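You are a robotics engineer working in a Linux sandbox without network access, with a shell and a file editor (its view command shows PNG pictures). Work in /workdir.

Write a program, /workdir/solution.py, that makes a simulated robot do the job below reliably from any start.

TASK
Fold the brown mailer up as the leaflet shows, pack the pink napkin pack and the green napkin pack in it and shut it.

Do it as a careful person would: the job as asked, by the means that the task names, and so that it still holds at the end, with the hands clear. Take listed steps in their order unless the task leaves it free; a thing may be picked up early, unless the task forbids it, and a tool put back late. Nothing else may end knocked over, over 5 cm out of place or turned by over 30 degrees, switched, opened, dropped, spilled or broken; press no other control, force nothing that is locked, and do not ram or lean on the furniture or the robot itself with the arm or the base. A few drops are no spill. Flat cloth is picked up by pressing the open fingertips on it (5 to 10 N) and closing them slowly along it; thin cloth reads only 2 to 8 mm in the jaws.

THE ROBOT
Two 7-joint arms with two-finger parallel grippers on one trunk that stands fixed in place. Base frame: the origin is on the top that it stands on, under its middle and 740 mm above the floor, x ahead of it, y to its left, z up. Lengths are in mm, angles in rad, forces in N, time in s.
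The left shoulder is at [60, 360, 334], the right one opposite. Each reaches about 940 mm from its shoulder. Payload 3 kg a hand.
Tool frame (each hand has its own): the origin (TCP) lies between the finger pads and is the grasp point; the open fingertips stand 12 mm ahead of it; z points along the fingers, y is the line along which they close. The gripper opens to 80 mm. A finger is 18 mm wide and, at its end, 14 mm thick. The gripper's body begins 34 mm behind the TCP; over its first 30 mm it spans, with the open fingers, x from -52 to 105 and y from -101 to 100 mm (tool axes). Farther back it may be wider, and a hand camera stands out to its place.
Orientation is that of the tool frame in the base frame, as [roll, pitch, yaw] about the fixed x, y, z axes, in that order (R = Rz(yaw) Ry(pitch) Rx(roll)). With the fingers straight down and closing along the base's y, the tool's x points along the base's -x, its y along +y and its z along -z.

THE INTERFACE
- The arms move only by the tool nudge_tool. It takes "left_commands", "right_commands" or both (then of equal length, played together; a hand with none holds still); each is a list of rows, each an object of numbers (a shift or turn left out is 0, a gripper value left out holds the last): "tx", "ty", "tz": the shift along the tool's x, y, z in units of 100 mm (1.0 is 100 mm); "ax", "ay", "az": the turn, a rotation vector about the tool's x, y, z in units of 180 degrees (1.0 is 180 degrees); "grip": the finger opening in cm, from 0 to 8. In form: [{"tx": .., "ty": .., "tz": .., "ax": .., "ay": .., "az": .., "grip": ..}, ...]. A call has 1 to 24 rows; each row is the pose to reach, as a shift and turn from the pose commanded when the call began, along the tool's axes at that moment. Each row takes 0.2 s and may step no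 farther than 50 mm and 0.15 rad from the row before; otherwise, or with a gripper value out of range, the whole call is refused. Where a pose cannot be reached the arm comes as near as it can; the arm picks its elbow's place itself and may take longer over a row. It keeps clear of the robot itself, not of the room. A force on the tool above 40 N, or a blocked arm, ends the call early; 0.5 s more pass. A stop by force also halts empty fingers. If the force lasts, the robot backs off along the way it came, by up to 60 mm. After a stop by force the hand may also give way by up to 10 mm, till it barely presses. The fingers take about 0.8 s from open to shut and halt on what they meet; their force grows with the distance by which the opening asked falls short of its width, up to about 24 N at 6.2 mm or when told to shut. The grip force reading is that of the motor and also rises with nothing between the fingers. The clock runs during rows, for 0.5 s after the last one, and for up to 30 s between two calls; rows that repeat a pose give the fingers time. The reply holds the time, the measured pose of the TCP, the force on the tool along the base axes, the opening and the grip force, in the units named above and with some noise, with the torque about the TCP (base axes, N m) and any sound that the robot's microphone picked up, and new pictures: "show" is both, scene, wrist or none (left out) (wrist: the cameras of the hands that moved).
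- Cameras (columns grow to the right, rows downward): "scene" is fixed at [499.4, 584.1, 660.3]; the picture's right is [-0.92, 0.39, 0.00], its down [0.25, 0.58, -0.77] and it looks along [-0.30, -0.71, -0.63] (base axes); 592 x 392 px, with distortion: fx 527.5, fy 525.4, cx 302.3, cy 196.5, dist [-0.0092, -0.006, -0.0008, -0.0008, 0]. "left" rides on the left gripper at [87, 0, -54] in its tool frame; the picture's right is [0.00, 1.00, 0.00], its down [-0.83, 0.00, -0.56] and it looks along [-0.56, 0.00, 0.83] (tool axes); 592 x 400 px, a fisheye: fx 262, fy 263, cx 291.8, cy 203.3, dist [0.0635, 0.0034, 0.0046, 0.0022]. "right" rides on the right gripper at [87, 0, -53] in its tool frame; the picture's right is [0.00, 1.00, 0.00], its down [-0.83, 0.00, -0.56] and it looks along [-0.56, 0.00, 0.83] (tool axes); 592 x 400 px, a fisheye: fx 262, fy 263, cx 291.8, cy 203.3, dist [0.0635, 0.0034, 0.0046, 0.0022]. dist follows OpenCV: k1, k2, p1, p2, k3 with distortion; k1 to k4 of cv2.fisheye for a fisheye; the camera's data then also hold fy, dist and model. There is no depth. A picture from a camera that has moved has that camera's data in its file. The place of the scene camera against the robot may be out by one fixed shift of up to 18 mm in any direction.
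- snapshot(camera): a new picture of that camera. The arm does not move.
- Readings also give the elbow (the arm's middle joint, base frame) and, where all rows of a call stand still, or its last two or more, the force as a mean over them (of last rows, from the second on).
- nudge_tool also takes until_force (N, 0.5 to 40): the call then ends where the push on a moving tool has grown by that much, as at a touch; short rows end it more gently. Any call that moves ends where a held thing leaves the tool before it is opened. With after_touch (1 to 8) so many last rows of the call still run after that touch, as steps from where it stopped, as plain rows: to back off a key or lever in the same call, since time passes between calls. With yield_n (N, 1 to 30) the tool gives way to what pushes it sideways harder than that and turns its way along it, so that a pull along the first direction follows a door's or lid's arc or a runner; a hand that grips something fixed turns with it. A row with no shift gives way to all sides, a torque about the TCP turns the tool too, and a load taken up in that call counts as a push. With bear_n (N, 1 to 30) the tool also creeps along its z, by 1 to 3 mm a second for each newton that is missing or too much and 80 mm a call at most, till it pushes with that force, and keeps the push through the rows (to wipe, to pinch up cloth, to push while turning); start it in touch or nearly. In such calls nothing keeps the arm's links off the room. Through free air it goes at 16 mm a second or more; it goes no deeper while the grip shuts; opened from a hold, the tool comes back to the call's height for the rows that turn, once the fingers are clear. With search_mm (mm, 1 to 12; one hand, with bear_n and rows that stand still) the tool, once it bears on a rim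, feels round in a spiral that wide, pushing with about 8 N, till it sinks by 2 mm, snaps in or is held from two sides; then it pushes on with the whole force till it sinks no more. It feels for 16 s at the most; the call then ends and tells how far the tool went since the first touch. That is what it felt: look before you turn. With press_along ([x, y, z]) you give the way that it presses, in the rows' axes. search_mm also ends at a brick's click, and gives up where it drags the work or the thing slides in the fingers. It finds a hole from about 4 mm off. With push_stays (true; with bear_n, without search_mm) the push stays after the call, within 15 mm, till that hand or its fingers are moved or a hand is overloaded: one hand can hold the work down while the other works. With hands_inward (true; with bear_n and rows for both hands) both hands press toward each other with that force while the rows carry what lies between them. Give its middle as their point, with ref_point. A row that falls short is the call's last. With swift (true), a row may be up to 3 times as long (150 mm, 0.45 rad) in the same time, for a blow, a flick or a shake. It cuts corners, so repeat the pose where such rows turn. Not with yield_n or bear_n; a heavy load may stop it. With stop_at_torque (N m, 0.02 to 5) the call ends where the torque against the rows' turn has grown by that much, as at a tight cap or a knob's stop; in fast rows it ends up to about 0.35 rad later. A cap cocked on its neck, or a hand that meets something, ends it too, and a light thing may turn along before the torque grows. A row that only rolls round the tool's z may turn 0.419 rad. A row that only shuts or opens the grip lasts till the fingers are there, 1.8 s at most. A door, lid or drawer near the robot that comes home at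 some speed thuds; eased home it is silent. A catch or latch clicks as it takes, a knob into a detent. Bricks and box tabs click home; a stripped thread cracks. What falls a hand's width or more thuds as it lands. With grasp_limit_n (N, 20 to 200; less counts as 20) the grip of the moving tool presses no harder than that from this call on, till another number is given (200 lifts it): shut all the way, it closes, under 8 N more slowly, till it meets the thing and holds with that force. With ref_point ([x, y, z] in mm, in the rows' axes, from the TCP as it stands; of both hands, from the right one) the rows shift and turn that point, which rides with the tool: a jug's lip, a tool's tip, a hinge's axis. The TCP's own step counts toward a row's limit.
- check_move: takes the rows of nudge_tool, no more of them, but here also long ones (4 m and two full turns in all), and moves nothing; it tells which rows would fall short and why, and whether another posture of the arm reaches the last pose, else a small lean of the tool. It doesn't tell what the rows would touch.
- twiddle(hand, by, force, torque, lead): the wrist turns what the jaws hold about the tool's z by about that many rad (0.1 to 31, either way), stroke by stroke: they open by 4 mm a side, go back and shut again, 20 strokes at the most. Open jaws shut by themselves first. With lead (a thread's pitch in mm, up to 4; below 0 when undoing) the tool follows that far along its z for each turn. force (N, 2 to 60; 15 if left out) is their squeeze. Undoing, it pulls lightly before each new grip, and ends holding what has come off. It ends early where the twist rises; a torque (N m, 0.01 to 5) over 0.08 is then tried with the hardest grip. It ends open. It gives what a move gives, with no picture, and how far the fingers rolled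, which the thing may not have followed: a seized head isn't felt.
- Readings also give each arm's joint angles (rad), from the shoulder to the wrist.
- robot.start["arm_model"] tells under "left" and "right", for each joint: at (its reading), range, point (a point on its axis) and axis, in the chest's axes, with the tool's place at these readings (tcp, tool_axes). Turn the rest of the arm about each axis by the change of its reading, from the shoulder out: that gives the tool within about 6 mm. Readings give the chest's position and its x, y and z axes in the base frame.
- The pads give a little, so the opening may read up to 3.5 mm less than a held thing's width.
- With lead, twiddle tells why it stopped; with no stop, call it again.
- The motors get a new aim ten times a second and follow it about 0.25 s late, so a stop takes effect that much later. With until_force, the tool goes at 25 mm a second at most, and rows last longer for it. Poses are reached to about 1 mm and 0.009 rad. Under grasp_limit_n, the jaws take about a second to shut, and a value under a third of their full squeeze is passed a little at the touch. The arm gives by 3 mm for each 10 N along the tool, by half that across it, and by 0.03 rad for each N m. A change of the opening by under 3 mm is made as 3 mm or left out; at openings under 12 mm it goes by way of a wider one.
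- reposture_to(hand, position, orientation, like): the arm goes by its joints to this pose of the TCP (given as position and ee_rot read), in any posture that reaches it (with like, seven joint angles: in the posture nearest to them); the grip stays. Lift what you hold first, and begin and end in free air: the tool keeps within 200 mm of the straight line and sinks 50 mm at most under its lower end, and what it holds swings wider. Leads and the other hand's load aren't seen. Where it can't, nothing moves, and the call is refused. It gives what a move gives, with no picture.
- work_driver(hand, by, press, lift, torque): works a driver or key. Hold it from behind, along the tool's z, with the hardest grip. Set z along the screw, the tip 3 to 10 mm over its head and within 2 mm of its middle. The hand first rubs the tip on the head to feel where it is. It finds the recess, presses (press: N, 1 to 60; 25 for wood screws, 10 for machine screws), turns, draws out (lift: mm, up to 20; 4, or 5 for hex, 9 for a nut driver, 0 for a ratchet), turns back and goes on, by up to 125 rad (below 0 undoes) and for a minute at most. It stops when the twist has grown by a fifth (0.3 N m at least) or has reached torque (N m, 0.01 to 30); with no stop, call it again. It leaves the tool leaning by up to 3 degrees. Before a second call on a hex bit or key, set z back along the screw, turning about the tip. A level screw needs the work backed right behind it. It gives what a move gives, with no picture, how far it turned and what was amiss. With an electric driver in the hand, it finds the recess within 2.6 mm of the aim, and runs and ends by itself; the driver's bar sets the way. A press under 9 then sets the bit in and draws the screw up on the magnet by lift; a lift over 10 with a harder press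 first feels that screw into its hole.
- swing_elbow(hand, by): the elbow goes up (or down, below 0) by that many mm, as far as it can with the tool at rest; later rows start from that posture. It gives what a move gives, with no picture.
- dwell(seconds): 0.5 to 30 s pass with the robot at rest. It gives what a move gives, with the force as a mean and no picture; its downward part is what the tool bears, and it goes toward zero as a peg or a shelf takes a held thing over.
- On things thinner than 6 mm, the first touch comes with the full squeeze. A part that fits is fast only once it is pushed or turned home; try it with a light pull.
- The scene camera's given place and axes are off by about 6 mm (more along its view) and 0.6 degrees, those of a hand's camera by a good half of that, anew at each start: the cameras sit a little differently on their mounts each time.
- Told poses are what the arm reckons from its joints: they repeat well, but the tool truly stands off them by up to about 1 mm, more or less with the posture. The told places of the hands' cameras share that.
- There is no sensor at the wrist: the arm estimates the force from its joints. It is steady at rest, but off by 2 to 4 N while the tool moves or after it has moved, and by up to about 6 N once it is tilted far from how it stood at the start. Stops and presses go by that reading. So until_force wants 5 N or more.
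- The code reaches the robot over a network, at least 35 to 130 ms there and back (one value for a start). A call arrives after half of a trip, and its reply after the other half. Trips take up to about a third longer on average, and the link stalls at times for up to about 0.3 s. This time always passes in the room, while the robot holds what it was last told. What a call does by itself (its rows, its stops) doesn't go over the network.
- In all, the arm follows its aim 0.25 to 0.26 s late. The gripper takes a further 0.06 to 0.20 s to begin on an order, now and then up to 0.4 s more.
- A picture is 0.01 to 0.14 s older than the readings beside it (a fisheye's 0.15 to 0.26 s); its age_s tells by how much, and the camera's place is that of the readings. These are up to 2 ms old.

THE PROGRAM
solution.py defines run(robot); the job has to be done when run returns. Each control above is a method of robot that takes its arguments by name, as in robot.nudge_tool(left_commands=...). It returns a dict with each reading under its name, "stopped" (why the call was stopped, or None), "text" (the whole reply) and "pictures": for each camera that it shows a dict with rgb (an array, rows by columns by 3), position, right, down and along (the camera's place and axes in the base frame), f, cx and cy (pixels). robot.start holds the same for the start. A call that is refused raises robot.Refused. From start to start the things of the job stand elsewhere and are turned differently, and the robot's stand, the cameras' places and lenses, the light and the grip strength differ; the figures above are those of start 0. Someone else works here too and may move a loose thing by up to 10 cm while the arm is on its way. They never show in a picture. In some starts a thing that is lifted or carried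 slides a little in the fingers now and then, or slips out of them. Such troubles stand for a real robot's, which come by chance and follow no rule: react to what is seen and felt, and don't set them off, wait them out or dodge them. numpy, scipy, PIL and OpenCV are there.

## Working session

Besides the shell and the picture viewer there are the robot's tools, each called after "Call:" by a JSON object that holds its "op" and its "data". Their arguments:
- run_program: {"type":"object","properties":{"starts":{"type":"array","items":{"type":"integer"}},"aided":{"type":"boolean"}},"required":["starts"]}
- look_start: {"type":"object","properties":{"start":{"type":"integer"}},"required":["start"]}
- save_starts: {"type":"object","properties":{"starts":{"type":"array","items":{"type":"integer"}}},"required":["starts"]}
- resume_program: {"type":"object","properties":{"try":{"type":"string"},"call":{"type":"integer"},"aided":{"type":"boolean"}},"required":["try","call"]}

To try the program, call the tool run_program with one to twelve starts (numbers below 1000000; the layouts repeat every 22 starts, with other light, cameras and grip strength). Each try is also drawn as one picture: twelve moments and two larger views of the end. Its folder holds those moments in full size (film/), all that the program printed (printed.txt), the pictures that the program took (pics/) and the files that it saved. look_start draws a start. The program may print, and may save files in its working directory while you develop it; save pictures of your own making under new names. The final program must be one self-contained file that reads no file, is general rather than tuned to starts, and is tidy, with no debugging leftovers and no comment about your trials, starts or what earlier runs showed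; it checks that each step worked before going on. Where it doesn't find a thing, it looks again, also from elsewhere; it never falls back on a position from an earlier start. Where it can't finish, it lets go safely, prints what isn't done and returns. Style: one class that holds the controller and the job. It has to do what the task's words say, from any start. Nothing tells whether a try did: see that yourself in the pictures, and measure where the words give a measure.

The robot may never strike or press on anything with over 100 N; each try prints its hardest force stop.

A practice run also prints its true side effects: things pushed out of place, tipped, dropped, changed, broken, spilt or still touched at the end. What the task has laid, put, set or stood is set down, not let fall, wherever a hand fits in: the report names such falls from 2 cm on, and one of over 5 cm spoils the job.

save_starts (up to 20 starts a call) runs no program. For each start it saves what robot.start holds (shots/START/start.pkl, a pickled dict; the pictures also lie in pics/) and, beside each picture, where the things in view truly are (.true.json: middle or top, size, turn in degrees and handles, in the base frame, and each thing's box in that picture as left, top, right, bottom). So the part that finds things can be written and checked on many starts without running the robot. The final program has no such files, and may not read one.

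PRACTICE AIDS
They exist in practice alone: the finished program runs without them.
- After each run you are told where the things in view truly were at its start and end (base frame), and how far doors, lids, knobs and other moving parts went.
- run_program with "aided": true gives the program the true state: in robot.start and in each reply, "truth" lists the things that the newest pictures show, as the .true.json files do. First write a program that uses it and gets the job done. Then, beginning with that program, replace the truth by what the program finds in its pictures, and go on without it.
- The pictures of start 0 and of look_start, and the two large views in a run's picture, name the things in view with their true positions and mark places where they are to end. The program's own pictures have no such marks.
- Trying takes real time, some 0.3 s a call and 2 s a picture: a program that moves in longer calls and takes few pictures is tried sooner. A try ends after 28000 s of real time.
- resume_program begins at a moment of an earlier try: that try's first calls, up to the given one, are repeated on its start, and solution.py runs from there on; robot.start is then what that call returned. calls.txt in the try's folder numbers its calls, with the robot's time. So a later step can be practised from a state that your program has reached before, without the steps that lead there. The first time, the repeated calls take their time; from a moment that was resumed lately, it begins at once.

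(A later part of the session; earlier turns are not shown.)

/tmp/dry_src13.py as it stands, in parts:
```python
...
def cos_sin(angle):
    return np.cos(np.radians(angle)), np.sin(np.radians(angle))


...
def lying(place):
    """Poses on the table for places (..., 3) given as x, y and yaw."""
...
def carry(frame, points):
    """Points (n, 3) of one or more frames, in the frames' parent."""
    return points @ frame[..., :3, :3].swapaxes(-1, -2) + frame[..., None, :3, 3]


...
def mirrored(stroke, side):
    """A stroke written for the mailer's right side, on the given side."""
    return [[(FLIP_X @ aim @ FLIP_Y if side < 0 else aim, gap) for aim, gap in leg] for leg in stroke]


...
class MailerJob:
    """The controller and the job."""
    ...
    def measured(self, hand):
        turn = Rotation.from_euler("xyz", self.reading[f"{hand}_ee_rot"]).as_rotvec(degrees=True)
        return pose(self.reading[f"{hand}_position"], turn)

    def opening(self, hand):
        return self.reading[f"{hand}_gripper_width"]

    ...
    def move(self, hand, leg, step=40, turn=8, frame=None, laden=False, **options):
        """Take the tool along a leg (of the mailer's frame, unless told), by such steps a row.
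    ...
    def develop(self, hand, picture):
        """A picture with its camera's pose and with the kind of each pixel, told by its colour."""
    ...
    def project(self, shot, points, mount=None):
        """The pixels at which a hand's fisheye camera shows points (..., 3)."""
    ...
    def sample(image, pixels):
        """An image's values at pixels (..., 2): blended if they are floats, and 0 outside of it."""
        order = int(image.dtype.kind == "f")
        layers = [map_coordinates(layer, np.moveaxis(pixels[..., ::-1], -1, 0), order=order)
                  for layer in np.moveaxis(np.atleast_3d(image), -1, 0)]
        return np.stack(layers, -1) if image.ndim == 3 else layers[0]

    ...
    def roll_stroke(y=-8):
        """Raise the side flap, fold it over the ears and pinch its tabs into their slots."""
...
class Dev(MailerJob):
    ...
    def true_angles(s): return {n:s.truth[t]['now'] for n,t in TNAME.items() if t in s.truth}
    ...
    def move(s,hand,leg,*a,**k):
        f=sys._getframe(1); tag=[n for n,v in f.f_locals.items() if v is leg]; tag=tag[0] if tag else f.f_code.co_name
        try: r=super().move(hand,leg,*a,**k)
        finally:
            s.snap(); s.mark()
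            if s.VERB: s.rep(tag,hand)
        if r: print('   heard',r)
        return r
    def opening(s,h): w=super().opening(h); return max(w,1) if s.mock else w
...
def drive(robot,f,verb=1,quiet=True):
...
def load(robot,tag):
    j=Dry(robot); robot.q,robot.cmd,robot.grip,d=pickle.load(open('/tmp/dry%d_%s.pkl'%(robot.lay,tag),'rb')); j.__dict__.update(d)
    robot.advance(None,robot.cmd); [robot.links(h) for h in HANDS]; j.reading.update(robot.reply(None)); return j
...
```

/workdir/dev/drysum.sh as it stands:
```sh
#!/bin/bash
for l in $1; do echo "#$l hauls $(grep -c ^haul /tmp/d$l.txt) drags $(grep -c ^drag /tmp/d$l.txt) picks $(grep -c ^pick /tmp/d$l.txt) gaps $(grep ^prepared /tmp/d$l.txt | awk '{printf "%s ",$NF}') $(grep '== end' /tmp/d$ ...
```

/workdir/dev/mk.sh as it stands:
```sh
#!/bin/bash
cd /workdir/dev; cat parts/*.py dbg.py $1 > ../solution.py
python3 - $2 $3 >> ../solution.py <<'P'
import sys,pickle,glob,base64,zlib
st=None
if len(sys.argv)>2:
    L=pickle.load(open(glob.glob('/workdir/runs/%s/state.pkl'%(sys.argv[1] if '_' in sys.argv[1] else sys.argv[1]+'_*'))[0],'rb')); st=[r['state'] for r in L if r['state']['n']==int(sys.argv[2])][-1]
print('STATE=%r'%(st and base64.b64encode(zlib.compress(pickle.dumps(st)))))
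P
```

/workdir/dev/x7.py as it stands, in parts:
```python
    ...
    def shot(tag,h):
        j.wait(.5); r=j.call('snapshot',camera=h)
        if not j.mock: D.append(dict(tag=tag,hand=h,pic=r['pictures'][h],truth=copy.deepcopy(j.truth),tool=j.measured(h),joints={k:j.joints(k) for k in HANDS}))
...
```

```bash
cd /workdir; cd dev; ./drysum.sh "8 12 16 9 10 14 21 2 1 11 13 4 5 6 7 15 17 18" 3 2>/dev/null | cut -c1-200 | head -80
```

```text
#8 hauls 10 drags 2 picks 1 gaps 23 19 14 27 20 20 25 6 16 8   call 493 t1056 cpu668
      !! {'left q4': 3.02}
      !! {'left_l6_0|tuck flap': -1.0, 'left q4': 3.02}
      !! {'left q4': 3.02, 'left_l6_0|tuck flap': -1.0}
#12 hauls 16 drags 2 picks 4 gaps 15 19 13 24 22 21 20 6 22 11 13 15 5 5 28   call 680 t1497 cpu315
      !! {'right_l6_0|tuck flap': -9.0}
      !! {'right q4': 3.02}
      !! {'left_palm|post1': 4.0}
#16 hauls 16 drags 2 picks 8 gaps 21 19 11 26 20 15 24 4 21 1 3 15   call 671 t1373 cpu311
      !! {'left q4': 3.02, 'left_l5_2|post2': 0.0}
      !! {'left_l5_2|post2': 1.0}
      !! {'left_l5_2|post2': 0.0}
#9 hauls 13 drags 2 picks 4 gaps 24 26 26 25 18 22 26 21 26 14 12 15 2 6 16   call 620 t1332 cpu255
      !! {'left_l2_0|right_l6_0': -3.0}
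      !! {'left_l2_0|right_l6_0': -1.0}
      !! {'left_l6_0|tuck flap': -3.0}
#10 hauls 10 drags 2 picks 4 gaps 32 24 20 23 21 18 23 20 27 14 10 12 6 8 23   call 594 t1360 cpu203
      !! {'left_palm|post1': -11.0}
      !! {'left_palm|post1': -9.0}
      !! {'left q6': -0.56}
#14 hauls 10 drags 2 picks 3 gaps 18 21 21 20 23 21 22 21 28 14 15 15 8 6 19   call 592 t1348 cpu206
Setback (rolling the side walls): the right arm finds no free way.
      !! {'left_l6_0|right_l5_2': 6.0}
      !! {'right_l6_0|tuck flap': -2.0}
#21 hauls 11 drags 2 picks 4 gaps 29 20 19 23 21 21 19 20 24 14 15 15 8 8 12   call 601 t1354 cpu281
      !! {'right_l6_0|tuck flap': -5.0}
      !! {'right_l6_0|tuck flap': 0.0}
      !! {'right_l6_0|tuck flap': -1.0}
#2 hauls 7 drags 2 picks 4 gaps 29 23 23 12 18 22 24 23 24 9 15 15 7 8 21   call 547 t1226 cpu213
#1 hauls 8 drags 1 picks 4 gaps 23 22 13 23 21 22 27 28 21 12 15 15 8 6 25   call 548 t1254 cpu221
      !! {'right short': 4.0}
#11 hauls 6 drags 1 picks 4 gaps 32 27 17 25 20 21 20 19 24 7 15 15 8 8 29   call 526 t1178 cpu267
      !! {'left_l6_0|right_l5_2': 6.0}
      !! {'left_l6_0|right_l5_2': -8.0}
      !! {'left_l6_0|right_l5_2': 4.0}
#13 hauls 7 drags 1 picks 4 gaps 23 31 17 22 22 25 18 20 22 14 15 15 8 8 22   call 529 t1195 cpu240
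      !! {'right_l6_0|tuck flap': 0.0}
#4 hauls 4 drags 1 picks 8 gaps 19 32 32 32 32 25 15 12 31 21 21 24 9   call 534 t1106 cpu71
      !! {'left short': 27.0, 'left q2': 1.73}
Setback (raising the back wall): the left hand fell short of its aim.
      !! {'left short': 26.0, 'left q2': 1.73, 'left q4': 0.1}
#5 hauls 9 drags 1 picks 4 gaps 20 21 23 24 21 24 20 20 24 14 15 15 8 8 27   call 561 t1278 cpu243
      !! {'left q5': 2.86}
      !! {'left q5': 2.84}
#6 hauls 8 drags 2 picks 4 gaps 27 23 22 14 23 18 19 27 27 21 14 15 15 8 8 25   call 552 t1264 cpu238
      !! {'right short': 26.0, 'right q2': 1.73}
Setback (raising the back wall): the right hand fell short of its aim.
      !! {'right short': 24.0, 'right q2': 1.73, 'right q4': 0.1}
#7 hauls 7 drags 1 picks 4 gaps 31 25 23 25 11 21 24 14 26 12 15 15 5 6 27   call 530 t1200 cpu224
      !! {'right q7': -3.65}
      !! {'right q7': -3.63}
      !! {'right q4': 3.03}
#15 hauls 8 drags 2 picks 3 gaps 25 25 25 25 22 20 22 21 28 14 15 15 8 6 27   call 556 t1238 cpu242
      !! {'left q5': 2.86}
      !! {'left q5': 2.84, 'left short': 34.0, 'left q1': 2.86}
Setback (folding the lid's wings): the left hand fell short of its aim.
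#17 hauls 3 drags 1 picks 2 gaps 31 32 27 21 22 22 22 22 22 22 22   call 238 t510 cpu79
Setback (folding the ears): the left arm finds no free way.
NOT DONE folding the ears did not work
#18 hauls 6 drags 2 picks 4 gaps 32 32 27 25 12 21 28 17 26 13 15 15 6 8 27   call 530 t1227 cpu188
      !! {'left q4': 3.03}
      !! {'left q4': 3.02}
```

View /workdir/runs/048_start55/film.png

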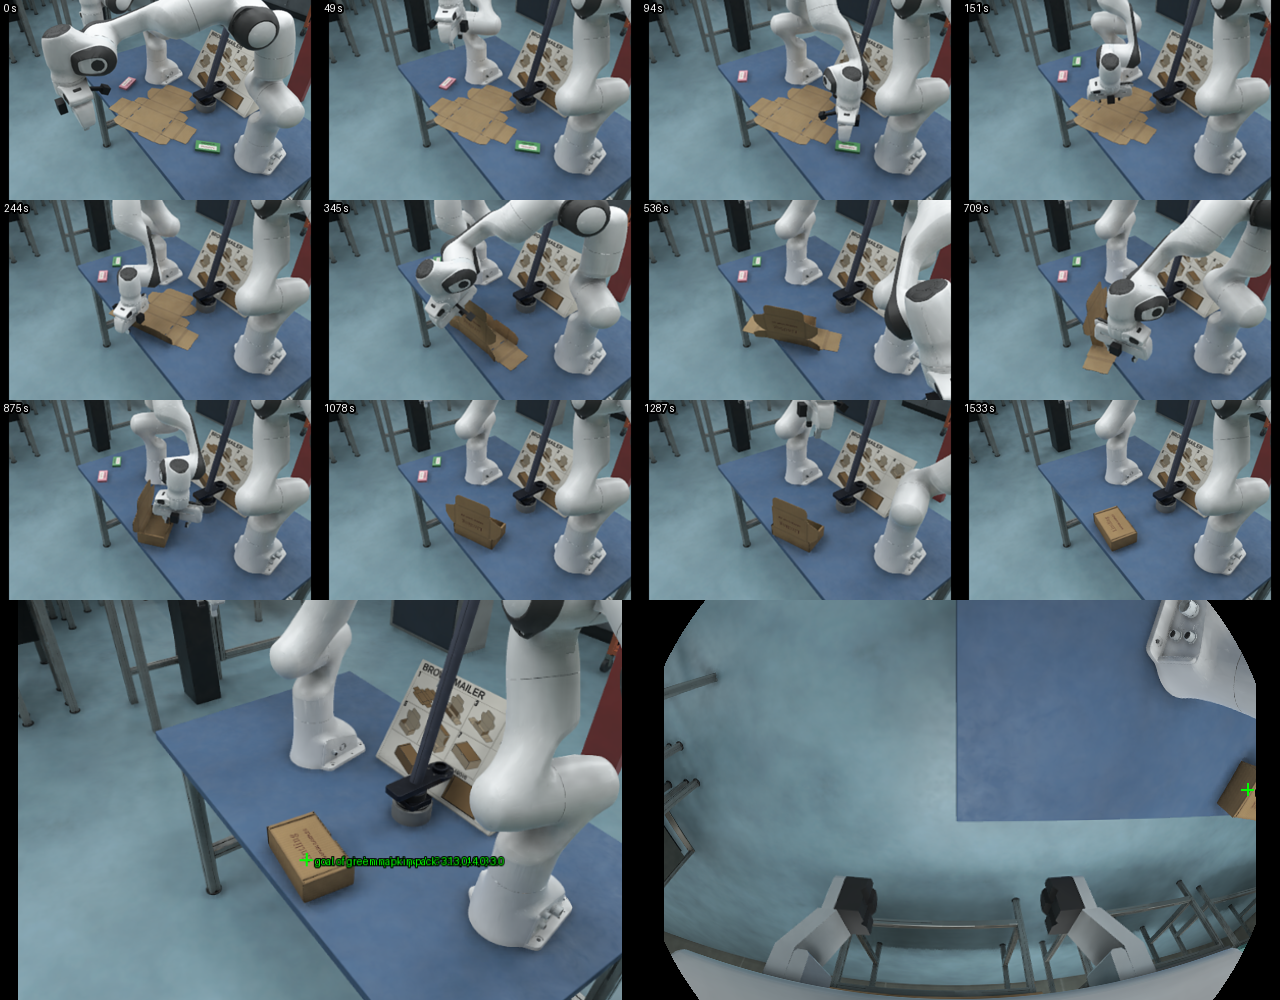

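```bash
cd /workdir/runs; for s in 44 45 48 49 51 55; do echo "#### $s"; awk '/== rolling/{f=1} f' 048_start$s/log.txt | grep -E "lift|fold|down|squeeze|lock|loose|heard|Setback|prepared|under|TEXT" | grep -vE "take_hold|leave_hold" | head -22 | cut -c1-170; done
```

```text
#### 44
prepared left side right [276.1   0.8 332.4] hold [2] cpu5 gap 25
356 fold M-1+1-0  |l F1,-1,0 w53.6
prepared right side right [288.8   2.3 317.7] hold [1] cpu11 gap 32
405 lift M-0+2+0 rfe=89 rbe=89 row=86 rwt=5 riw=4 |r F0,-0,0 w0.0
406 fold M-0+2+0 row=83 rwt=76 riw=17 |r F-3,-1,2 w70.0
407 down M-0+2+0 bw=80 row=88 rwt=66 riw=84 |r F-2,0,3 w50.0
410 squeeze M+0+1+0 bw=82 row=90 rwt=64 riw=114 |r F-1,-0,-1 w11.0
411 lock M+0+1+0 rwt=68 riw=105 |r F0,-0,2 w17.4
Setback (rolling the side walls): the right hand was stopped in row 19 (right hand): the force on the tool passed its limit at 40 N (the readings are from after the stop)
prepared right side right [272.4   5.5 -41.4] hold [1] cpu0 gap 21
437 lift M-1+2+0  |r F-0,-1,-1 w0.0
438 fold M-1+2+0  |r F-1,1,0 w70.0
439 down M-6+2+1 bw=86 rfe=85 rbe=89 row=32 rwt=152 riw=-36 |r F22,1,22 w52.7 e14
440 squeeze M-9+2+1 rfe=83 rbe=84 row=30 rwt=124 riw=-5 |r F2,-1,4 w41.9
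Setback (rolling the side walls): the right hand was stopped in row 2 (right hand): the force on the tool passed its limit at 47 N (the readings are from after the stop);
prepared right side right [291.    1.  -40.9] hold [1] cpu16 gap 30
479 lift M+0+1-0  |r F-1,0,-0 w0.0
480 fold M+0+1-0 row=20 rwt=74 riw=2 |r F-1,1,1 w70.2
481 down M+0+1-0 row=4 rwt=81 riw=6 |r F-1,-0,1 w50.2
483 squeeze M-1+2-0 rfe=87 row=3 rwt=83 riw=9 |r F0,1,-0 w11.2
485 lock M-1+2+1 row=-0 rwt=22 riw=80 |r F-1,-4,12 w15.6 e6
487 lock M-1+2+1 rfe=86 rwt=16 riw=87 |r F-2,-2,14 w15.6 e5
#### 45
prepared left side right [276.5  20.4 -21.1] hold [2] cpu5 gap 21
381 fold M-1+1+0  |l F1,-2,1 w53.7
prepared right side right [275.1  23.  -21.4] hold [2] cpu0 gap 12
416 lift M+1+0+0 rfe=89 rbe=89 row=87 rwt=5 riw=4 |r F-0,1,-3 w0.0
   TEXT 417 right hand out of reach, approached as far as the arm can: row 7 (row 7: the arm would meet the other arm; short by 6.0 mm and 0.0 rad)
417 fold M+1+0+0 rbe=91 row=90 rwt=16 riw=12 |r F3,1,-2 w0.0
Setback (rolling the side walls): the right hand fell short of its aim.
prepared right side right [273.9  21.3 -11.6] hold [3] cpu17 gap 21
471 lift M+0-0+1 rfe=89 rbe=89 row=87 rwt=5 |r F1,1,-1 w0.0
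472 fold M+0-0+1 row=83 rwt=71 riw=23 |r F-4,1,3 w70.2
473 down M+0-0+1 bw=79 row=88 rwt=55 riw=93 |r F-2,-2,4 w50.2
475 squeeze M+0-1-0 bw=82 row=90 riw=118 |r F-1,1,0 w12.4
477 lock M+0-0+1 rwt=69 riw=108 |r F3,-3,25 w15.9 e9
479 lock M+0-0+1 bw=88 rwt=87 riw=94 |r F2,-1,18 w15.9 e7
   heard click, click
480 loose M+0-1-0  |r F-1,0,-2 w44.3
prepared right side left [ 291.8  -39.7 -147. ] hold [0] cpu6 gap 26
525 fold M+3+1-0 rwt=86 |r F-0,1,0 w53.7
prepared left side left [ 291.5  -44.5 -147.7] hold [3] cpu0 gap 23
557 lift M+3-0-0 lfe=89 lbe=89 low=86 lwt=5 liw=4 |l F-1,0,1 w0.0
558 fold M+3-0-0 low=81 lwt=86 liw=10 |l F2,0,1 w69.9
559 down M+3-0-0 low=89 lwt=98 liw=54 |l F3,1,4 w50.2
#### 48
prepared left side right [320.6  22.9 346. ] hold [1] cpu5 gap 29
366 fold M-1-0-0  |l F-1,1,1 w53.6
prepared right side right [317.4  24.6 344.9] hold [3] cpu0 gap 28
398 lift M+0+1+0 rfe=89 rbe=89 row=87 rwt=5 riw=4 |r F2,0,0 w0.0
399 fold M+2-0+0 row=83 rwt=79 riw=15 |r F-2,-2,4 w70.1
400 down M+2-0+0 rwt=76 riw=24 |r F0,-1,1 w69.8
Setback (rolling the side walls): the right hand was stopped in row 4 (left hand): the force on the tool passed its limit at 40 N (the readings are from after the stop); 
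prepared right side right [322.6 102.5  -1.6] hold [0] cpu19 gap 24
438 lift M-3+0-0 row=58 rwt=48 |r F2,-0,1 w0.0
439 fold M-3+0+1 rfe=88 rbe=84 row=69 rwt=74 riw=31 |r F-4,-2,7 w70.7 e3
440 down M-1+1+1 bw=83 rbe=107 row=85 rwt=33 riw=81 |r F-4,-2,8 w70.4
Setback (rolling the side walls): the right hand was stopped in row 11 (right hand): the force on the tool passed its limit at 41 N (the readings are from after the stop)
   TEXT 442 left hand out of reach, approached as far as the arm can: row 2 (row 2: joint 1 at its end (1 is at the shoulder); short by 23.0 mm and 0.0 rad)
prepared right side right [315.6 107.3  -2.8] hold [3] cpu0 gap 23
Setback (rolling the side walls): the left hand was stopped in row 2 (left hand): the force on the tool passed its limit at 40 N (the readings are from after the stop); t
prepared right side right [314.8 109.8  -3.3] hold [3] cpu0 gap 29
479 lift M-3+0+0  |r F0,-0,1 w0.0
480 fold M-3+0+0 row=4 rwt=42 riw=58 |r F0,0,1 w69.8
481 down M-1+0+0 tilt1 low=2 row=-0 rwt=21 |r F1,-0,-0 w49.9
483 squeeze M-2+0+0 tilt1 rwt=22 riw=56 |r F1,0,0 w10.8
485 lock M-2+0+0 tilt1 row=-7 rwt=15 riw=70 |r F2,-1,7 w15.5 e4
487 lock M-2+0+0 tilt1 rwt=13 riw=72 |r F2,-3,7 w15.5 e3
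#### 49
prepared left side left [ 290.3   -0.5 -140.3] hold [1] cpu5 gap 28
367 fold M-0-1+0  |l F-2,1,-1 w53.5
prepared left side left [ 288.5   -1.3 -141. ] hold [1] cpu0 gap 27
394 lift M+0-1-0 lfe=89 lbe=89 low=87 lwt=4 liw=4 |l F-1,2,-1 w0.0
395 fold M+0-1-0 low=84 lwt=76 liw=18 |l F3,1,2 w70.2
396 down M+0-1-0 low=88 lwt=65 liw=85 |l F2,1,4 w50.2
399 squeeze M+0-1-0 bw=82 low=90 lwt=62 liw=114 |l F-0,0,0 w11.8
401 lock M+1+0-0 lwt=70 liw=107 |l F-3,-6,26 w15.8 e9
403 lock M+1+0-0 lbe=90 liw=110 |l F-3,-2,26 w16.1 e9
405 lock M+1+0-0  |l F-6,-6,28 w16.1 e9
406 loose M+0-1-0 low=88 lwt=58 liw=96 |l F2,0,-0 w44.2
prepared left side left [ 287.1   -3.  -141.9] hold [1] cpu0 gap 25
430 lift M-1+1-0  |l F-1,1,1 w0.0
431 fold M-0+1-0  |l F0,2,0 w69.9
432 down M+6+1-1 bw=87 lfe=84 lbe=88 low=30 lwt=151 liw=-33 |l F-23,2,19 w53.4 e14
433 squeeze M+9+2-1 lfe=83 lbe=85 lwt=123 liw=-3 |l F-1,-1,4 w41.4
Setback (rolling the side walls): the left hand was stopped in row 3 (left hand): the force on the tool passed its limit at 43 N (the readings are from after the stop); t
#### 51
prepared left side left [ 288.4   -1.  -141.6] hold [1] cpu5 gap 26
366 fold M-1+0-0  |l F1,-1,1 w53.6
prepared left side left [ 286.8   -1.3 -142.4] hold [1] cpu0 gap 23
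393 lift M-0-0+0 lfe=89 lbe=89 low=87 lwt=5 liw=4 |l F-2,1,0 w0.0
394 fold M+0+1-1 low=84 lwt=77 liw=17 |l F2,-1,3 w70.6
395 down M-0-0+0 low=88 lwt=66 liw=84 |l F2,-0,1 w50.5
398 squeeze M-0-0+0 bw=82 low=90 lwt=64 liw=113 |l F-1,-0,0 w11.1
400 lock M+0+1+0 lbe=90 lwt=70 liw=107 |l F-4,-6,26 w16.5 e9
402 lock M+0+1-1 liw=110 |l F-6,-7,28 w16.0 e9
404 lock M+0+1+0  |l F-5,-4,25 w16.0 e9
405 loose M-0-0+0 low=88 lwt=58 liw=97 |l F-1,-0,1 w44.1
prepared left side left [ 286.9   -1.6 -143.1] hold [1] cpu0 gap 22
430 lift M+2-0+0  |l F-2,-1,1 w0.0
431 fold M+2-0+0  |l F-1,-2,0 w70.0
432 down M+7-0-1 bw=87 lbe=89 low=29 lwt=150 liw=-32 |l F-24,1,17 w52.6 e13
433 squeeze M+10+2-1 fw=88 lfe=82 lbe=86 low=35 lwt=145 |l F-1,-3,10 w34.0
Setback (rolling the side walls): the left hand was stopped in row 3 (left hand): the force on the tool passed its limit at 42 N (the readings are from after the stop); t
prepared left side left [ 279.9   -9.2 -143.7] hold [1] cpu0 gap 17
462 lift M+0+1-0  |l F-2,-2,-1 w0.0
463 fold M+0+1-0 low=18 lwt=76 liw=2 |l F-1,-1,1 w70.0
464 down M+0+1-0 low=-0 lwt=69 liw=38 |l F2,-5,15 w49.6 e5
466 squeeze M+0+1-0 low=4 lwt=88 liw=12 |l F-1,-0,2 w13.6
#### 55
prepared left side left [288.5  -2.6 219.5] hold [1] cpu5 gap 29
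380 fold M-0+1+0  |l F-0,-2,0 w53.6
prepared left side left [288.9  -1.3 219.7] hold [1] cpu0 gap 29
408 lift M+2+1+0 lfe=89 lbe=88 low=86 lwt=5 liw=4 |l F-1,1,2 w0.0
409 fold M+2+1+0 low=82 lwt=79 liw=15 |l F2,1,2 w69.9
410 down M+2+1+0 bw=82 low=88 lwt=73 liw=79 |l F-0,1,1 w50.2
412 squeeze M+0-1+0 lwt=70 liw=106 |l F3,-1,-0 w12.2
415 lock M+0+1+0 lbe=91 low=90 liw=109 |l F-4,-7,27 w16.0 e9
417 lock M+0+1+0 bw=88 lwt=89 liw=91 |l F-0,-3,18 w16.0 e7
   heard click, click
418 loose M+1-0+0  |l F0,-2,-0 w44.1
prepared left side right [274.2  42.5 384. ] hold [1] cpu5 gap 24
457 fold M-0-0+0  |l F1,2,-1 w54.0
prepared right side right [291.3  21.1 293.7] hold [2] cpu13 gap 18
502 lift M+1+0+0 rfe=89 rbe=89 row=87 rwt=6 riw=5 |r F1,3,-0 w0.0
503 fold M+1+0+0 row=80 rwt=86 riw=10 |r F-5,4,1 w69.9
504 down M+1+0+0 row=88 rwt=90 riw=58 |r F-4,0,1 w50.2
507 squeeze M+0+1+0 row=90 rwt=69 riw=109 |r F-0,2,-0 w11.0
508 lock M+1+0+0 lwt=88 rwt=92 riw=88 |r F-3,1,2 w15.2
Setback (rolling the side walls): the right hand was stopped in row 19 (right hand): the force on the tool passed its limit at 40 N (the readings are from after the stop)
prepared right side None [293.4  19.9 294.1] hold [] cpu0 gap 16
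529 down M-1-1-0  |r F-0,2,1 w80.2
```

```bash
cd /workdir/runs; ls | tr '\n' ' '; for d in $(ls -d 0[0-4]*_start*); do if [ -f $d/log.txt ] && grep -q "squeeze" $d/log.txt && [[ $d != 048* ]]; then echo "#### $d"; grep -E " (squeeze|lock) |heard" -B2 $d/log.txt | grep -E "down|squeeze|lock|heard" | head -12 | cut -c1-130; fi; done | tail -90
```

```text
003_start19 004_start20 005_start18 006_start18 007_start18 009_start18 010_start18 011_start18 012_start18 013_start18 014_start18 015_start18 016_start18 017_start18 018_start18 019_start18 020_start18 021_start18 022_start18 023_start18 024_start1 024_start18 024_start4 025_start1 025_start18 026_start18 027_start18 028_start1 028_start18 028_start8 029_start18 029_start8 030_start18 031_start18 032_start18 033_start18 034_start18 035_start18 036_start18 037_start18 038_start18 039_start18 040_start0 040_start13 040_start14 040_start15 040_start17 040_start19 040_start20 040_start27 040_start3 040_start8 041_start0 041_start1 041_start12 041_start13 041_start14 041_start17 041_start3 041_start8 042_start0 043_start0 044_start0 045_start0 046_start0 047_start0 048_start44 048_start45 048_start48 048_start49 048_start51 048_start55 048_start59 048_start61 #### 046_start0
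193 down M+0-1-0 bw=84 row=88 rwt=88 riw=62 |r F-1,-1,2 w50.6
196 squeeze M+0-1-0 rwt=72 riw=102 |r F-6,-1,-1 w13.3 e2
198 lock M+0-1-0 bw=88 row=90 rwt=90 riw=90 |r F1,-1,17 w16.2 e7
   heard click, click
265 down M+1+1+0 bw=88 low=89 lwt=98 liw=52 |l F3,-2,1 w50.3
267 squeeze M+0+1+0 lwt=72 liw=102 |l F1,-1,3 w13.4
269 lock M+1+1+0 low=90 lwt=93 liw=86 |l F-4,-2,15 w16.3 e7
   heard click, click
```

```bash
cd /workdir/runs; grep -E "bw=|fw=" 048_start49/log.txt | head -30 | cut -c1-150; echo; grep -E "bw=|fw=" 046_start0/log.txt | head -30 | cut -c1-150
```

```text
102 push M+1+1-1 fw=136 lfe=-2 rfe=-3 |r F-1,-2,6 w53.9 e4
104 away M+1+1-1 fw=78 lfe=-1 rfe=-1 |r F-0,0,0 w53.9
117 close M+1+0-0 fw=90 |l F-2,-1,1 w2.5
122 leave_hold M+2-0-0 fw=79 |l F1,1,0 w71.5
144 fold M+0-2+0 tilt1 bw=-3 ld=-4 |l F2,2,-1 w53.5
148 push M-0-3+1 bw=131 ld=12 t=3 |l F0,1,1 w53.5
150 away M-0-3+1 bw=72 ld=5 |l F1,-1,-0 w53.5
155 push M-0-3+1 bw=142 lbe=-10 rbe=-10 |l F-5,5,22 w0.0 e9
158 away M-0-4+1 bw=86 t=1 |l F1,-0,-2 w0.0
180 close M+1+0+0 fw=90 bw=83 |l F1,-1,1 w2.5
182 haul M+70+48-15 bw=80 |l F0,-1,0 w2.5
183 leave_hold M+0+0+0 fw=79 |l F1,2,0 w71.5
203 close M+3-0+0 fw=90 |r F0,1,-0 w2.7
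219 leave_hold M+3+1+0 fw=79 |r F0,3,-2 w71.8
237 close M+0-0-0 fw=90 bw=78 |l F1,0,0 w2.5
240 leave_hold M+0+0-0 fw=79 |l F2,2,-0 w71.5
252 close M-1+0+0 fw=90 |l F0,-1,2 w2.9
265 leave_hold M-2+1+0 fw=79 |l F1,0,-0 w71.8
276 close M-2+0+0 fw=90 |l F2,-0,1 w2.9
285 push M-3+1+0 bw=85 rbe=146 |r F2,0,-1 w80.0
287 away M-2+0+0 bw=76 rbe=81 |r F0,1,-1 w80.0
291 leave_hold M-2+0+0 fw=79 |l F1,1,-0 w71.8
302 close M-1+0-0 fw=90 |l F0,-2,-0 w2.5
305 leave_hold M-1+1+1 fw=79 |l F0,2,1 w71.5
320 close M+2+0+0 fw=90 |r F0,-0,-0 w2.5
328 push M+1-0+0 bw=85 lbe=148 |l F-0,-1,1 w79.5
330 away M+1-0+0 bw=83 lbe=86 |l F0,-0,-1 w79.6
334 leave_hold M+1-0+0 fw=79 |r F0,1,-2 w71.5
346 close M-0+0-0 fw=90 bw=81 |r F0,0,0 w2.5
348 haul M+9-51-14 bw=80 |r F1,1,-1 w2.5

121 push_wall M+1+0-0 bw=-2 ld=-4 low=-2 |r F-2,0,3 w54.1
125 push M+1-1-0 bw=130 ld=13 t=3 low=-0 |r F-0,2,3 w54.0
127 away M+1-1-0 bw=72 ld=6 |r F-1,-0,0 w54.0
132 push M+1-1-0 bw=142 lbe=-10 rbe=-10 |r F3,3,25 w0.0 e9
135 away M+2-2-0 bw=87 t=1 lbe=-12 rbe=-12 |r F-1,1,2 w0.0
149 hold M+2-1+0 fw=90 bw=83 |l F-1,-1,1 w2.8
151 haul M-37+28+45 bw=80 |l F0,-2,-0 w2.8
152 leave_wall M+1+0+0 fw=78 |l F-1,-0,0 w71.8
163 hold M-1-0-0 fw=90 |l F2,-0,1 w2.8
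179 fold M-1-0-0 bw=86 rbe=150 |r F2,-1,2 w79.6
181 away M-1-0-0 bw=84 rbe=86 |r F-0,-0,0 w79.7
184 push_wall M-1-0-0 bw=82 |r F-1,1,3 w53.8
193 down M+0-1-0 bw=84 row=88 rwt=88 riw=62 |r F-1,-1,2 w50.6
198 lock M+0-1-0 bw=88 row=90 rwt=90 riw=90 |r F1,-1,17 w16.2 e7
251 fold M+1-0-1 bw=90 lbe=150 |l F-2,-3,0 w79.6
265 down M+1+1+0 bw=88 low=89 lwt=98 liw=52 |l F3,-2,1 w50.3
405 hold M+2+1-1 bw=89 |r F1,-0,0 w2.8
530 find[0.0] [ 292.2  -81.8 -119.7] err [ 0.7 -0.9 -0.3] fw=90-3 lbe=90-3 liw=87+3 
552 kink M+1+2-0 bw=86 ld=-9 t=43 |r F3,-1,4 w2.8 e2
554 away M+2+1-0 bw=90 t=23 |r F2,2,0 w50.2
```

```bash
cd /workdir/dev; cat lock.py | head -40; grep -n -i "tab\|slot" mock.py geo.py | head -20; cat x9.py; sed -n '120,200p' dbg.py; cd ../runs; grep -l "click" */printed.txt | tr '\n' ' '
```

```text
# mock checkpoint: a box with locked sides
import sys,pickle,numpy as np,mock
ns={}; exec(open('/workdir/solution.py').read(),ns)
r=mock.Mock(int(sys.argv[1])); A={n:90 for n in ns['PANELS'] if n not in('base','lid','tuck') and 'wing' not in n}; A['lid']=5
r.put(np.array(eval(sys.argv[2]),float),A); r.start={**r.start,**r.reply(None)}
j=ns['Aided'](r); j.survey(); j.table[0,2]=mock.EDGE[int(sys.argv[1])%22]; j.rest('left','right'); j.find_mailer(); print(j.angles); j.mark(sys.argv[3])
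mock.py:72:    W+='<body name="table" mocap="true"><geom name="table" type="box" size=".38 .7 .015" friction="%g" contype="4" conaffinity="3"/></body>'%par['mu_t']
mock.py:91:        d.mocap_pos[m.body('table').mocapid[0]]=[((edge or EDGE[start%22])-380)/1000,0,-.015]
mock.py:109:                if n[:2]!='_f': s.pairs.append((a,m.geom('table').id))
mock.py:161:                if k.endswith('table') and x>s.warn/3: continue
mock.py:252:                col=np.array((190,150,120) if n=='table' else (255,200,200) if 'left_' in n else (200,200,255) if 'right_' in n else (180,120,255) if n=='pink' else (80,200,80) if n=='green' else (60,120,200) if 'ear' in n or 'wing' in n else (120,200,230) if 'inner' in n or 'tuck' in n else (90,160,210))
geo.py:57:def table(G,cols):
def go(j):
    j.SNAP=True
    j.fold_wing()
def run(robot): drive(robot,go,verb=1,quiet=False)
        if not getattr(s,'NOTOUR',0): s.tour(*OVERVIEWS, ((190, 0), -50, 30, 520), ((190, 0), 50, 30, 520))
        s.place=s.true_place(); lay=s.robot.lay; e=s.robot.edge; y=s.TAB.get(lay,(0,np.clip(-643+1.1*s.place[1],-846,-444)))[1]
        s.table=np.array([(1,0,e),(-1,0,738-e),(0,1,y+1286),(0,-1,-y)],float)
        x0,y0={19:(363,-122),20:(378,-521)}.get(lay,(-330,-210)); u=((MAP[...,0]>x0)&(MAP[...,0]<x0+193)&(MAP[...,1]>y0)&(MAP[...,1]<y0+420)).astype(np.uint8)
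        s.clutter=CELL*(cv2.distanceTransform(1-u,cv2.DIST_L2,5).clip(0,999)-cv2.distanceTransform(u,cv2.DIST_L2,5))
        for c in COLOURS: s.packs[c]=s.true_pack(c)
    def match_mailer(s,shots): return 0,s.true_place(),{**s.angles,**s.true_angles()}
    def match_pack(s,shots,colour): return s.true_pack(colour)
    def match_load(s,hand,held): return held
def Job(robot): return (Blind if type(robot).__name__=='Mock' else Guarded)(robot)
class Tee:
    """prints go to log.txt; only lines that start with ! are shown"""
    def __init__(s): s.f=open('log.txt','w'); s.o=sys.stdout; s.b=''
    def write(s,t):
        s.f.write(t); s.f.flush(); s.b+=t
        while '\n' in s.b:
            l,s.b=s.b.split('\n',1)
            if l.startswith(('Setback','NOT DONE','== end','Traceback')): s.o.write(l[:130]+'\n')
    def flush(s): pass
def drive(robot,f,verb=1,quiet=True):
    import contextlib
    with contextlib.redirect_stdout(Tee() if quiet and type(robot).__name__!='Mock' else sys.stdout):
        j=Job(robot); j.VERB=verb
        try: f(j)
        except Setback as e: print('NOT DONE',e)
        except Exception: traceback.print_exc(file=sys.stdout)
        finally: j.mark('end'); j.flush()
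036_start18/printed.txt 038_start18/printed.txt 
```

```bash
cd /workdir/dev; cat > t13.py <<'E'
import sys,pickle,numpy as np,cv2
ns={}; exec(''.join(open('parts/'+f).read() for f in sorted(__import__('os').listdir('parts'))),ns); globals().update(ns)
S=pickle.load(open('/workdir/runs/%s/shots.pkl'%sys.argv[1],'rb'))
for i,s in enumerate(S):
    if s['n']<140: print(i,s['n'],s['hand'],s['tags'],np.round(s['pic']['position']))
j=MailerJob.__new__(MailerJob)
out=[]
for i in map(int,sys.argv[2:]):
    s=S[i]; j.__dict__.update(s['state']); pic=dict(s['pic']); pic['rgb']=cv2.imdecode(pic['png'],1); shot=j.develop(s['hand'],pic)
    g=np.stack(np.meshgrid(np.arange(-240,240,.4),np.arange(130,-130,-.4),3.),-1)[:,:,0]
    out.append(j.sample(shot['rgb'],j.project(shot,carry(lying(j.place),g.reshape(-1,3)).reshape(g.shape)))[...,::-1])
if out: cv2.imwrite('/workdir/v/a.png',np.vstack(out).clip(0,255).astype(np.uint8))
E
python3 t13.py 048_start49
```

```text
0 9 left ['view', 'tour', 'survey', 'run'] [102. 600. 449.]
1 13 left ['view', 'tour', 'survey', 'run'] [210. 150. 478.]
2 16 left ['view', 'tour', 'survey', 'run'] [357. 199. 450.]
3 20 left ['view', 'tour', 'survey', 'run'] [ 358. -199.  451.]
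4 26 right ['view', 'tour', 'survey', 'run'] [ 101. -600.  449.]
5 30 right ['view', 'tour', 'survey', 'run'] [ 208. -150.  478.]
6 33 right ['view', 'tour', 'survey', 'run'] [ 356. -200.  451.]
7 37 right ['view', 'tour', 'survey', 'run'] [356. 198. 451.]
8 43 right ['pick', 'park', 'until', 'run'] [ 273. -342.  208.]
9 56 right ['park', 'until', 'run', 'drive'] [ 323. -532.  207.]
10 64 left ['pick', 'park', 'until', 'run'] [245. 292. 207.]
11 76 left ['park', 'until', 'run', 'drive'] [313. 529. 207.]
12 81 left ['glance', 'drag', 'prepare', 'steadied'] [119.  18. 185.]
13 89 left ['view', 'find_mailer', 'prepare', 'steadied'] [401.  26. 442.]
14 93 left ['glance', 'take_hold', 'steadied', '__enter__'] [232.  57. 162.]
15 112 left ['view', 'find_mailer', 'until', 'run'] [456.  13. 442.]
16 115 left ['glance', 'take_hold', 'haul', 'prepare'] [424. 136. 168.]
17 128 left ['view', 'find_mailer', 'prepare', 'steadied'] [178.  17. 442.]
18 136 right ['glance', 'take_hold', 'steadied', '__enter__'] [ 338. -236.  163.]
```

```bash
cd /workdir/dev; python3 t13.py 048_start49 12 14 >/dev/null
```

```text
(no output)
```

View /workdir/v/a.png

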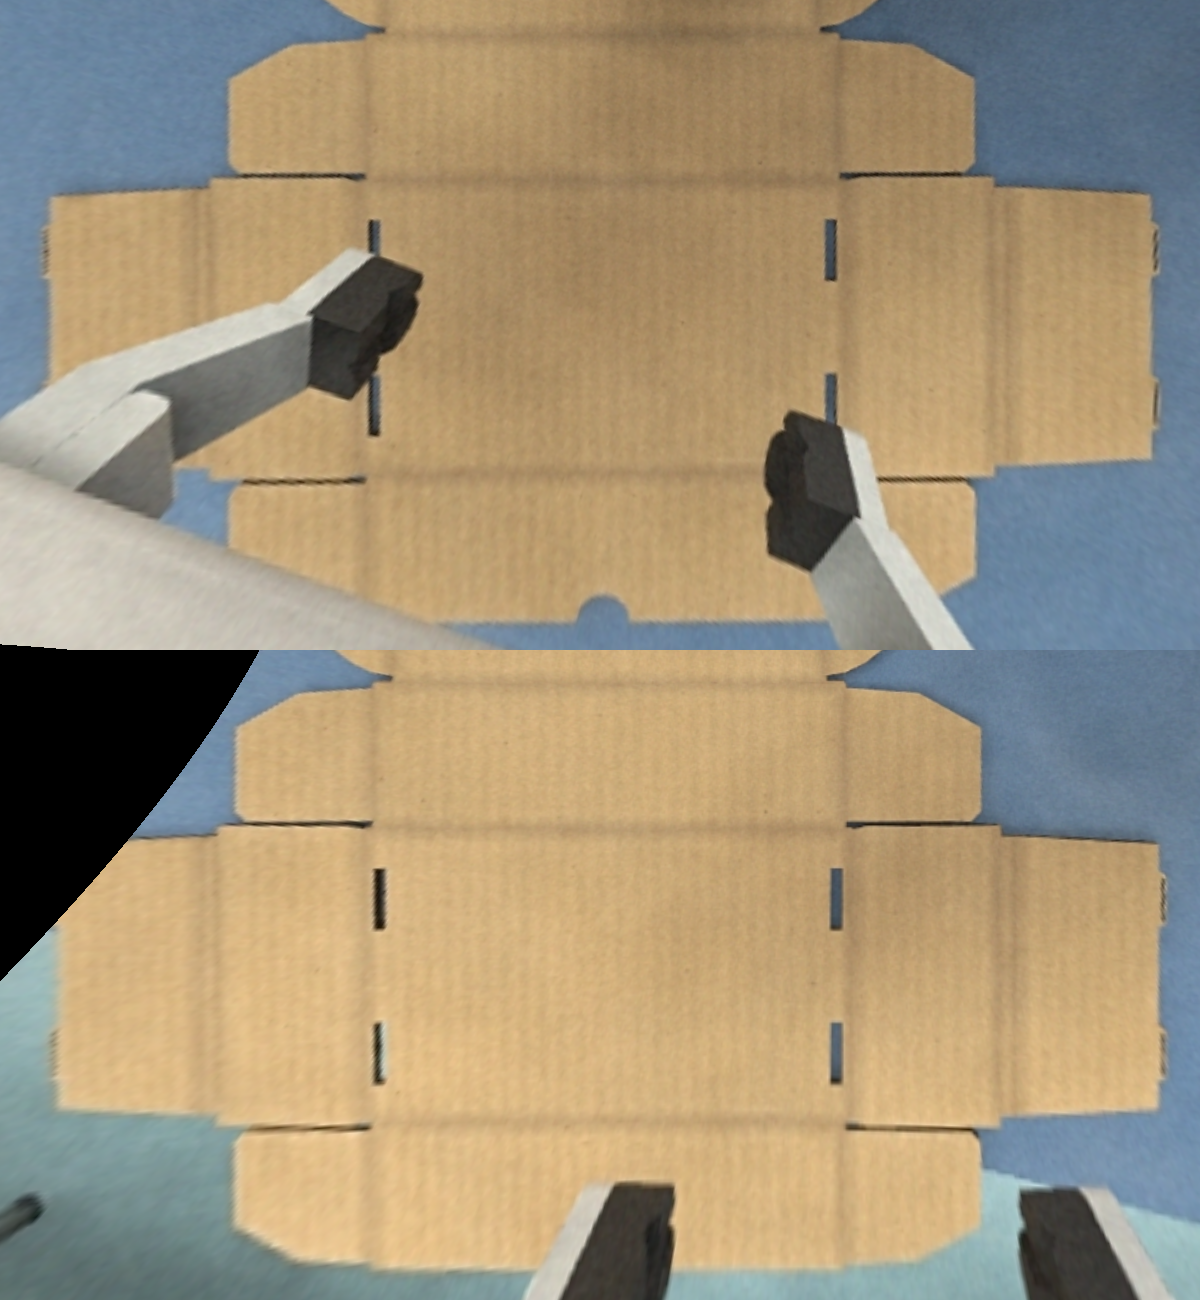

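```bash
cd /workdir/dev; sed -n '/prepared left side left \[ 288.5/,/^406/p' ../runs/048_start49/log.txt | cut -c1-120; cat > x9.py <<'E'
def st(j,tag,hand,side):
    A=j.true_angles(); o,t,i=(A[side+' '+n] for n in('outer wall','wall top','inner wall')); c=lambda a:np.array(cos_sin(a))
    tab=np.array([98.2,1.5])+59.1*c(o)+6.9*c(o+t)+58.3*c(o+t+i); M=lying(j.place)
    print(j.n,tag,'ow%.1f wt%.1f iw%.1f bw%.1f be%.1f fe%.1f'%(o,t,i,A['back wall'],A[side+' back ear'],A[side+' front ear']),'tab',tab,'F',(M[:3,:3].T@j.reading[hand+'_contact_force']).round(),'w%.1f'%j.opening(hand),'z%.1f'%(j.measured(hand)[2,3]-12),j.reading.get('heard') or '')
def go(j):
    hand=side='left'
    above, under, lift, fold, down, squeeze, lock, loose, away = mirrored(j.roll_stroke(),-1)
    j.move(hand, lift, step=9); st(j,'lift',hand,side)
    for a in fold[2:]: j.move(hand,fold[:3] if a is fold[2] else [a],step=5); st(j,'fold',hand,side)
    for a in down: j.move(hand,[a],step=4); st(j,'down',hand,side)
    for a in squeeze: j.move(hand,[a],step=1.2,turn=2); st(j,'sq',hand,side)
    for _ in range(2):
        for leg in (lock[:1],lock[1:7],lock[7:8],lock[8:14],lock[14:]): j.move(hand,leg,step=1.6); st(j,'lock',hand,side)
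def run(robot): drive(robot,go,verb=0,quiet=False)
E
./mk.sh x9.py 048_start49 393
```

```text
prepared left side left [ 288.5   -1.3 -141. ] hold [1] cpu0 gap 27
  385 glance [-0.7  1.3 -0.2] 0.003 0.002 true [1.5 1.3 1. ]
386 take_hold M-2-0+1  |r F-0,1,1 w71.5
387 close M+0-1-0 fw=90 |r F-1,0,1 w2.7
388 grip M+0-1-0  |r F-1,1,-0 w2.7
389 steadied M-1+0-0  |r F2,3,13 w2.7 e4
393 roll M-1+0-0  |l F-2,1,-0 w0.0
394 lift M+0-1-0 lfe=89 lbe=89 low=87 lwt=4 liw=4 |l F-1,2,-1 w0.0
395 fold M+0-1-0 low=84 lwt=76 liw=18 |l F3,1,2 w70.2
396 down M+0-1-0 low=88 lwt=65 liw=85 |l F2,1,4 w50.2
399 squeeze M+0-1-0 bw=82 low=90 lwt=62 liw=114 |l F-0,0,0 w11.8
401 lock M+1+0-0 lwt=70 liw=107 |l F-3,-6,26 w15.8 e9
403 lock M+1+0-0 lbe=90 liw=110 |l F-3,-2,26 w16.1 e9
405 lock M+1+0-0  |l F-6,-6,28 w16.1 e9
406 loose M+0-1-0 low=88 lwt=58 liw=96 |l F2,0,-0 w44.2
```

Call:
{"op": "resume_program", "data": {"try": "048_start49", "call": 393, "aided": true}}

```text
start 49: the program ran to its end; ended at 837 s after 24 calls; force stops 0; side effects: mailer front is still touched; mailer left roll is still touched; picture: runs/049_start49/film.png
truly, at the start (base frame, mm): brown mailer middle [220.0, 10.0, 2.0], turned 105.0 degrees; pink napkin pack middle [277.0, -331.0, 8.0], turned 103.0 degrees; brown mailer inside top [216.0, 9.0, 3.0], turned 105.0 degrees; green napkin pack middle [250.0, 300.0, 8.0], turned 82.0 degrees; brown mailer right front ear middle [273.0, 150.0, 2.0], turned to -0.0 degrees (shut 90.0, open 0.0); brown mailer front wall middle [305.0, 33.0, 2.0], turned to 0.0 degrees (shut 90.0, open 0.0); brown mailer left front ear middle [335.0, -84.0, 2.0], turned to -0.0 degrees (shut 90.0, open 0.0); brown mailer right outer wall middle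 [187.0, 134.0, 2.0], turned to -0.0 degrees (shut 90.0, open 0.0); brown mailer left inner wall middle [270.0, -177.0, 2.0], turned to 0.0 degrees (shut 90.0, open 0.0); brown mailer right wall top middle [179.0, 166.0, 2.0], turned to 0.0 degrees (shut 90.0, open 0.0); brown mailer right inner wall middle [170.0, 197.0, 2.0], turned to 0.0 degrees (shut 90.0, open 0.0); brown mailer left wall top middle [261.0, -145.0, 2.0], turned to 0.0 degrees (shut 90.0, open 0.0)
truly, at the end (base frame, mm): brown mailer middle [288.0, -2.0, 2.0], turned -141.0 degrees; brown mailer inside top [291.0, -5.0, 3.0], turned -141.0 degrees; green napkin pack middle [306.0, 548.0, 8.0], turned 110.0 degrees; brown mailer left inner wall middle [359.0, 56.0, 31.0], turned to 91.0 degrees (shut 90.0, open 0.0); brown mailer left outer wall middle [365.0, 60.0, 31.0], turned to 90.5 degrees (shut 90.0, open 0.0); brown mailer left front ear middle [341.0, 84.0, 30.0], turned to 90.1 degrees (shut 90.0, open 0.0); brown mailer left wall top middle [362.0, 58.0, 61.0], turned to 89.3 degrees (shut 90.0, open 0.0); brown mailer right front ear middle [192.0, -37.0, 30.0], turned to 85.6 degrees (shut 90.0, open 0.0); brown mailer left back ear middle [383.0, 32.0, 31.0], turned to 90.1 degrees (shut 90.0, open 0.0); brown mailer front wall middle [251.0, 44.0, 31.0], turned to 89.7 degrees (shut 90.0, open 0.0); brown mailer right outer wall middle [189.0, -82.0, 2.0], turned to 0.2 degrees (shut 90.0, open 0.0); brown mailer right back ear middle [233.0, -90.0, 31.0], turned to 80.9 degrees (shut 90.0, open 0.0); brown mailer left lid wing middle [410.0, 21.0, 119.0], turned to 0.2 degrees (shut 90.0, open 0.0); brown mailer right wall top middle [163.0, -103.0, 2.0], turned to 0.1 degrees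 (shut 90.0, open 0.0); brown mailer back wall middle [326.0, -48.0, 31.0], turned to 88.0 degrees (shut 90.0, open 0.0); brown mailer right inner wall middle [138.0, -123.0, 2.0], turned to 0.2 degrees (shut 90.0, open 0.0)
truly, parts that move: brown mailer right front ear turns from 90 (shut) to 0 (open) degrees: -0 at the start, -4.7 to 148.9 on the way, 85.6 at the end; brown mailer front wall turns from 90 (shut) to 0 (open) degrees: 0 at the start, 0 to 137 on the way, 89.7 at the end; brown mailer left front ear turns from 90 (shut) to 0 (open) degrees: -0 at the start, -4.7 to 149.3 on the way, 90.1 at the end; brown mailer right outer wall turns from 90 (shut) to 0 (open) degrees: -0 at the start, -0.7 to 0.4 on the way, 0.2 at the end; brown mailer left inner wall turns from 90 (shut) to 0 (open) degrees: 0 at the start, 0 to 114.8 on the way, 91 at the end; brown mailer right wall top turns from 90 (shut) to 0 (open) degrees: 0 at the start, -0.5 to 1 on the way, 0.1 at the end; brown mailer right inner wall turns from 90 (shut) to 0 (open) degrees: 0 at the start, 0 to 1.2 on the way, 0.2 at the end; brown mailer left wall top turns from 90 (shut) to 0 (open) degrees: 0 at the start, 0 to 89.3 on the way, 89.3 at the end
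state at 393 [1, 4]
394 lift ow86.8 wt4.4 iw3.6 bw78.3 be88.7 fe89.3 tab [ 96.5 125.5] F [-2.  1.  0.] w0.0 z105.9 
395 fold ow90.5 wt32.3 iw13.3 bw78.3 be91.7 fe90.1 tab [ 51.9 106.8] F [-2. -1.  3.] w0.0 z94.0 
396 fold ow90.4 wt48.4 iw12.0 bw78.3 be93.3 fe90.0 tab [41.7 93.6] F [-0.  1.  3.] w19.9 z88.5 
397 fold ow84.7 wt69.1 iw11.9 bw78.3 be88.1 fe89.2 tab [41.  77.8] F [-0.  1.  1.] w45.1 z77.3 
398 fold ow83.9 wt77.2 iw15.6 bw79.3 be88.0 fe89.1 tab [39.7 65.9] F [ 3. -0.  3.] w70.3 z66.7 
399 down ow90.4 wt64.7 iw54.2 bw80.2 be97.0 fe89.9 tab [40.7 35. ] F [-0. -1.  5.] w70.0 z45.5 
400 down ow90.2 wt68.0 iw64.9 bw80.6 be94.2 fe89.7 tab [49.  23.3] F [1. 1. 3.] w70.0 z32.3 
401 down ow88.3 wt67.9 iw81.9 bw80.8 be89.1 fe89.4 tab [62.8 13.9] F [2. 0. 2.] w50.4 z26.2 
402 sq ow90.2 wt64.5 iw92.6 bw81.4 be92.3 fe89.8 tab [69.3  9.8] F [-2.  1.  1.] w30.3 z21.7 
403 sq ow89.4 wt64.4 iw102.8 bw81.7 be89.7 fe89.5 tab [79.1  6.9] F [ 0. -0.  1.] w21.8 z22.4 
404 sq ow89.8 wt63.7 iw104.8 bw82.0 be90.3 fe89.5 tab [80.4  6.6] F [-2.  1. -1.] w17.2 z23.4 
405 sq ow89.6 wt64.4 iw109.0 bw82.1 be89.6 fe89.5 tab [85.3  5.8] F [ 3.  0. -2.] w13.7 z23.9 
406 sq ow90.2 wt64.5 iw114.8 bw82.3 be89.9 fe89.7 tab [91.2  5.3] F [ 3.  1. -2.] w11.7 z24.1 
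407 sq ow90.0 wt64.6 iw112.5 bw82.5 be89.6 fe89.6 tab [89.   5.3] F [ 0.  1. -1.] w11.1 z24.2 
408 lock ow89.9 wt66.8 iw110.7 bw82.7 be89.6 fe89.6 tab [89.3  5.1] F [ 1. -4. 11.] w11.2 z18.3 
409 lock ow90.0 wt68.6 iw111.4 bw82.9 be89.6 fe89.6 tab [91.8  4.8] F [ 1. -0.  6.] w8.8 z18.3 
410 lock ow90.0 wt68.8 iw111.2 bw82.9 be89.6 fe89.6 tab [91.8  4.8] F [ 2. -5. 26.] w9.0 z18.2 
411 lock ow90.0 wt69.7 iw108.9 bw83.0 be89.6 fe89.6 tab [90.3  4.7] F [-1. -6. 27.] w12.0 z17.9 
412 lock ow90.5 wt69.1 iw109.4 bw83.0 be90.5 fe90.2 tab [90.2  4.7] F [-5. -7. 28.] w16.1 z17.7 
413 lock ow90.4 wt68.8 iw109.7 bw83.0 be90.0 fe90.0 tab [90.2  4.8] F [-2.  1.  6.] w12.0 z17.9 
414 lock ow90.0 wt70.7 iw109.4 bw83.1 be89.6 fe89.6 tab [91.8  4.6] F [1. 1. 6.] w9.0 z18.1 
415 lock ow90.0 wt70.9 iw109.2 bw83.1 be89.6 fe89.6 tab [91.8  4.6] F [ 2. -7. 29.] w9.0 z18.0 
   heard click, click
416 lock ow90.0 wt88.9 iw91.5 bw87.9 be89.6 fe89.6 tab [91.7  2.4] F [-0. -3. 18.] w12.0 z15.8 click, click
417 lock ow90.5 wt89.3 iw91.0 bw88.0 be90.1 fe90.1 tab [91.6  2.3] F [-4. -3. 18.] w16.1 z15.8 click, click
== end: call 417 t837 cpu2
```

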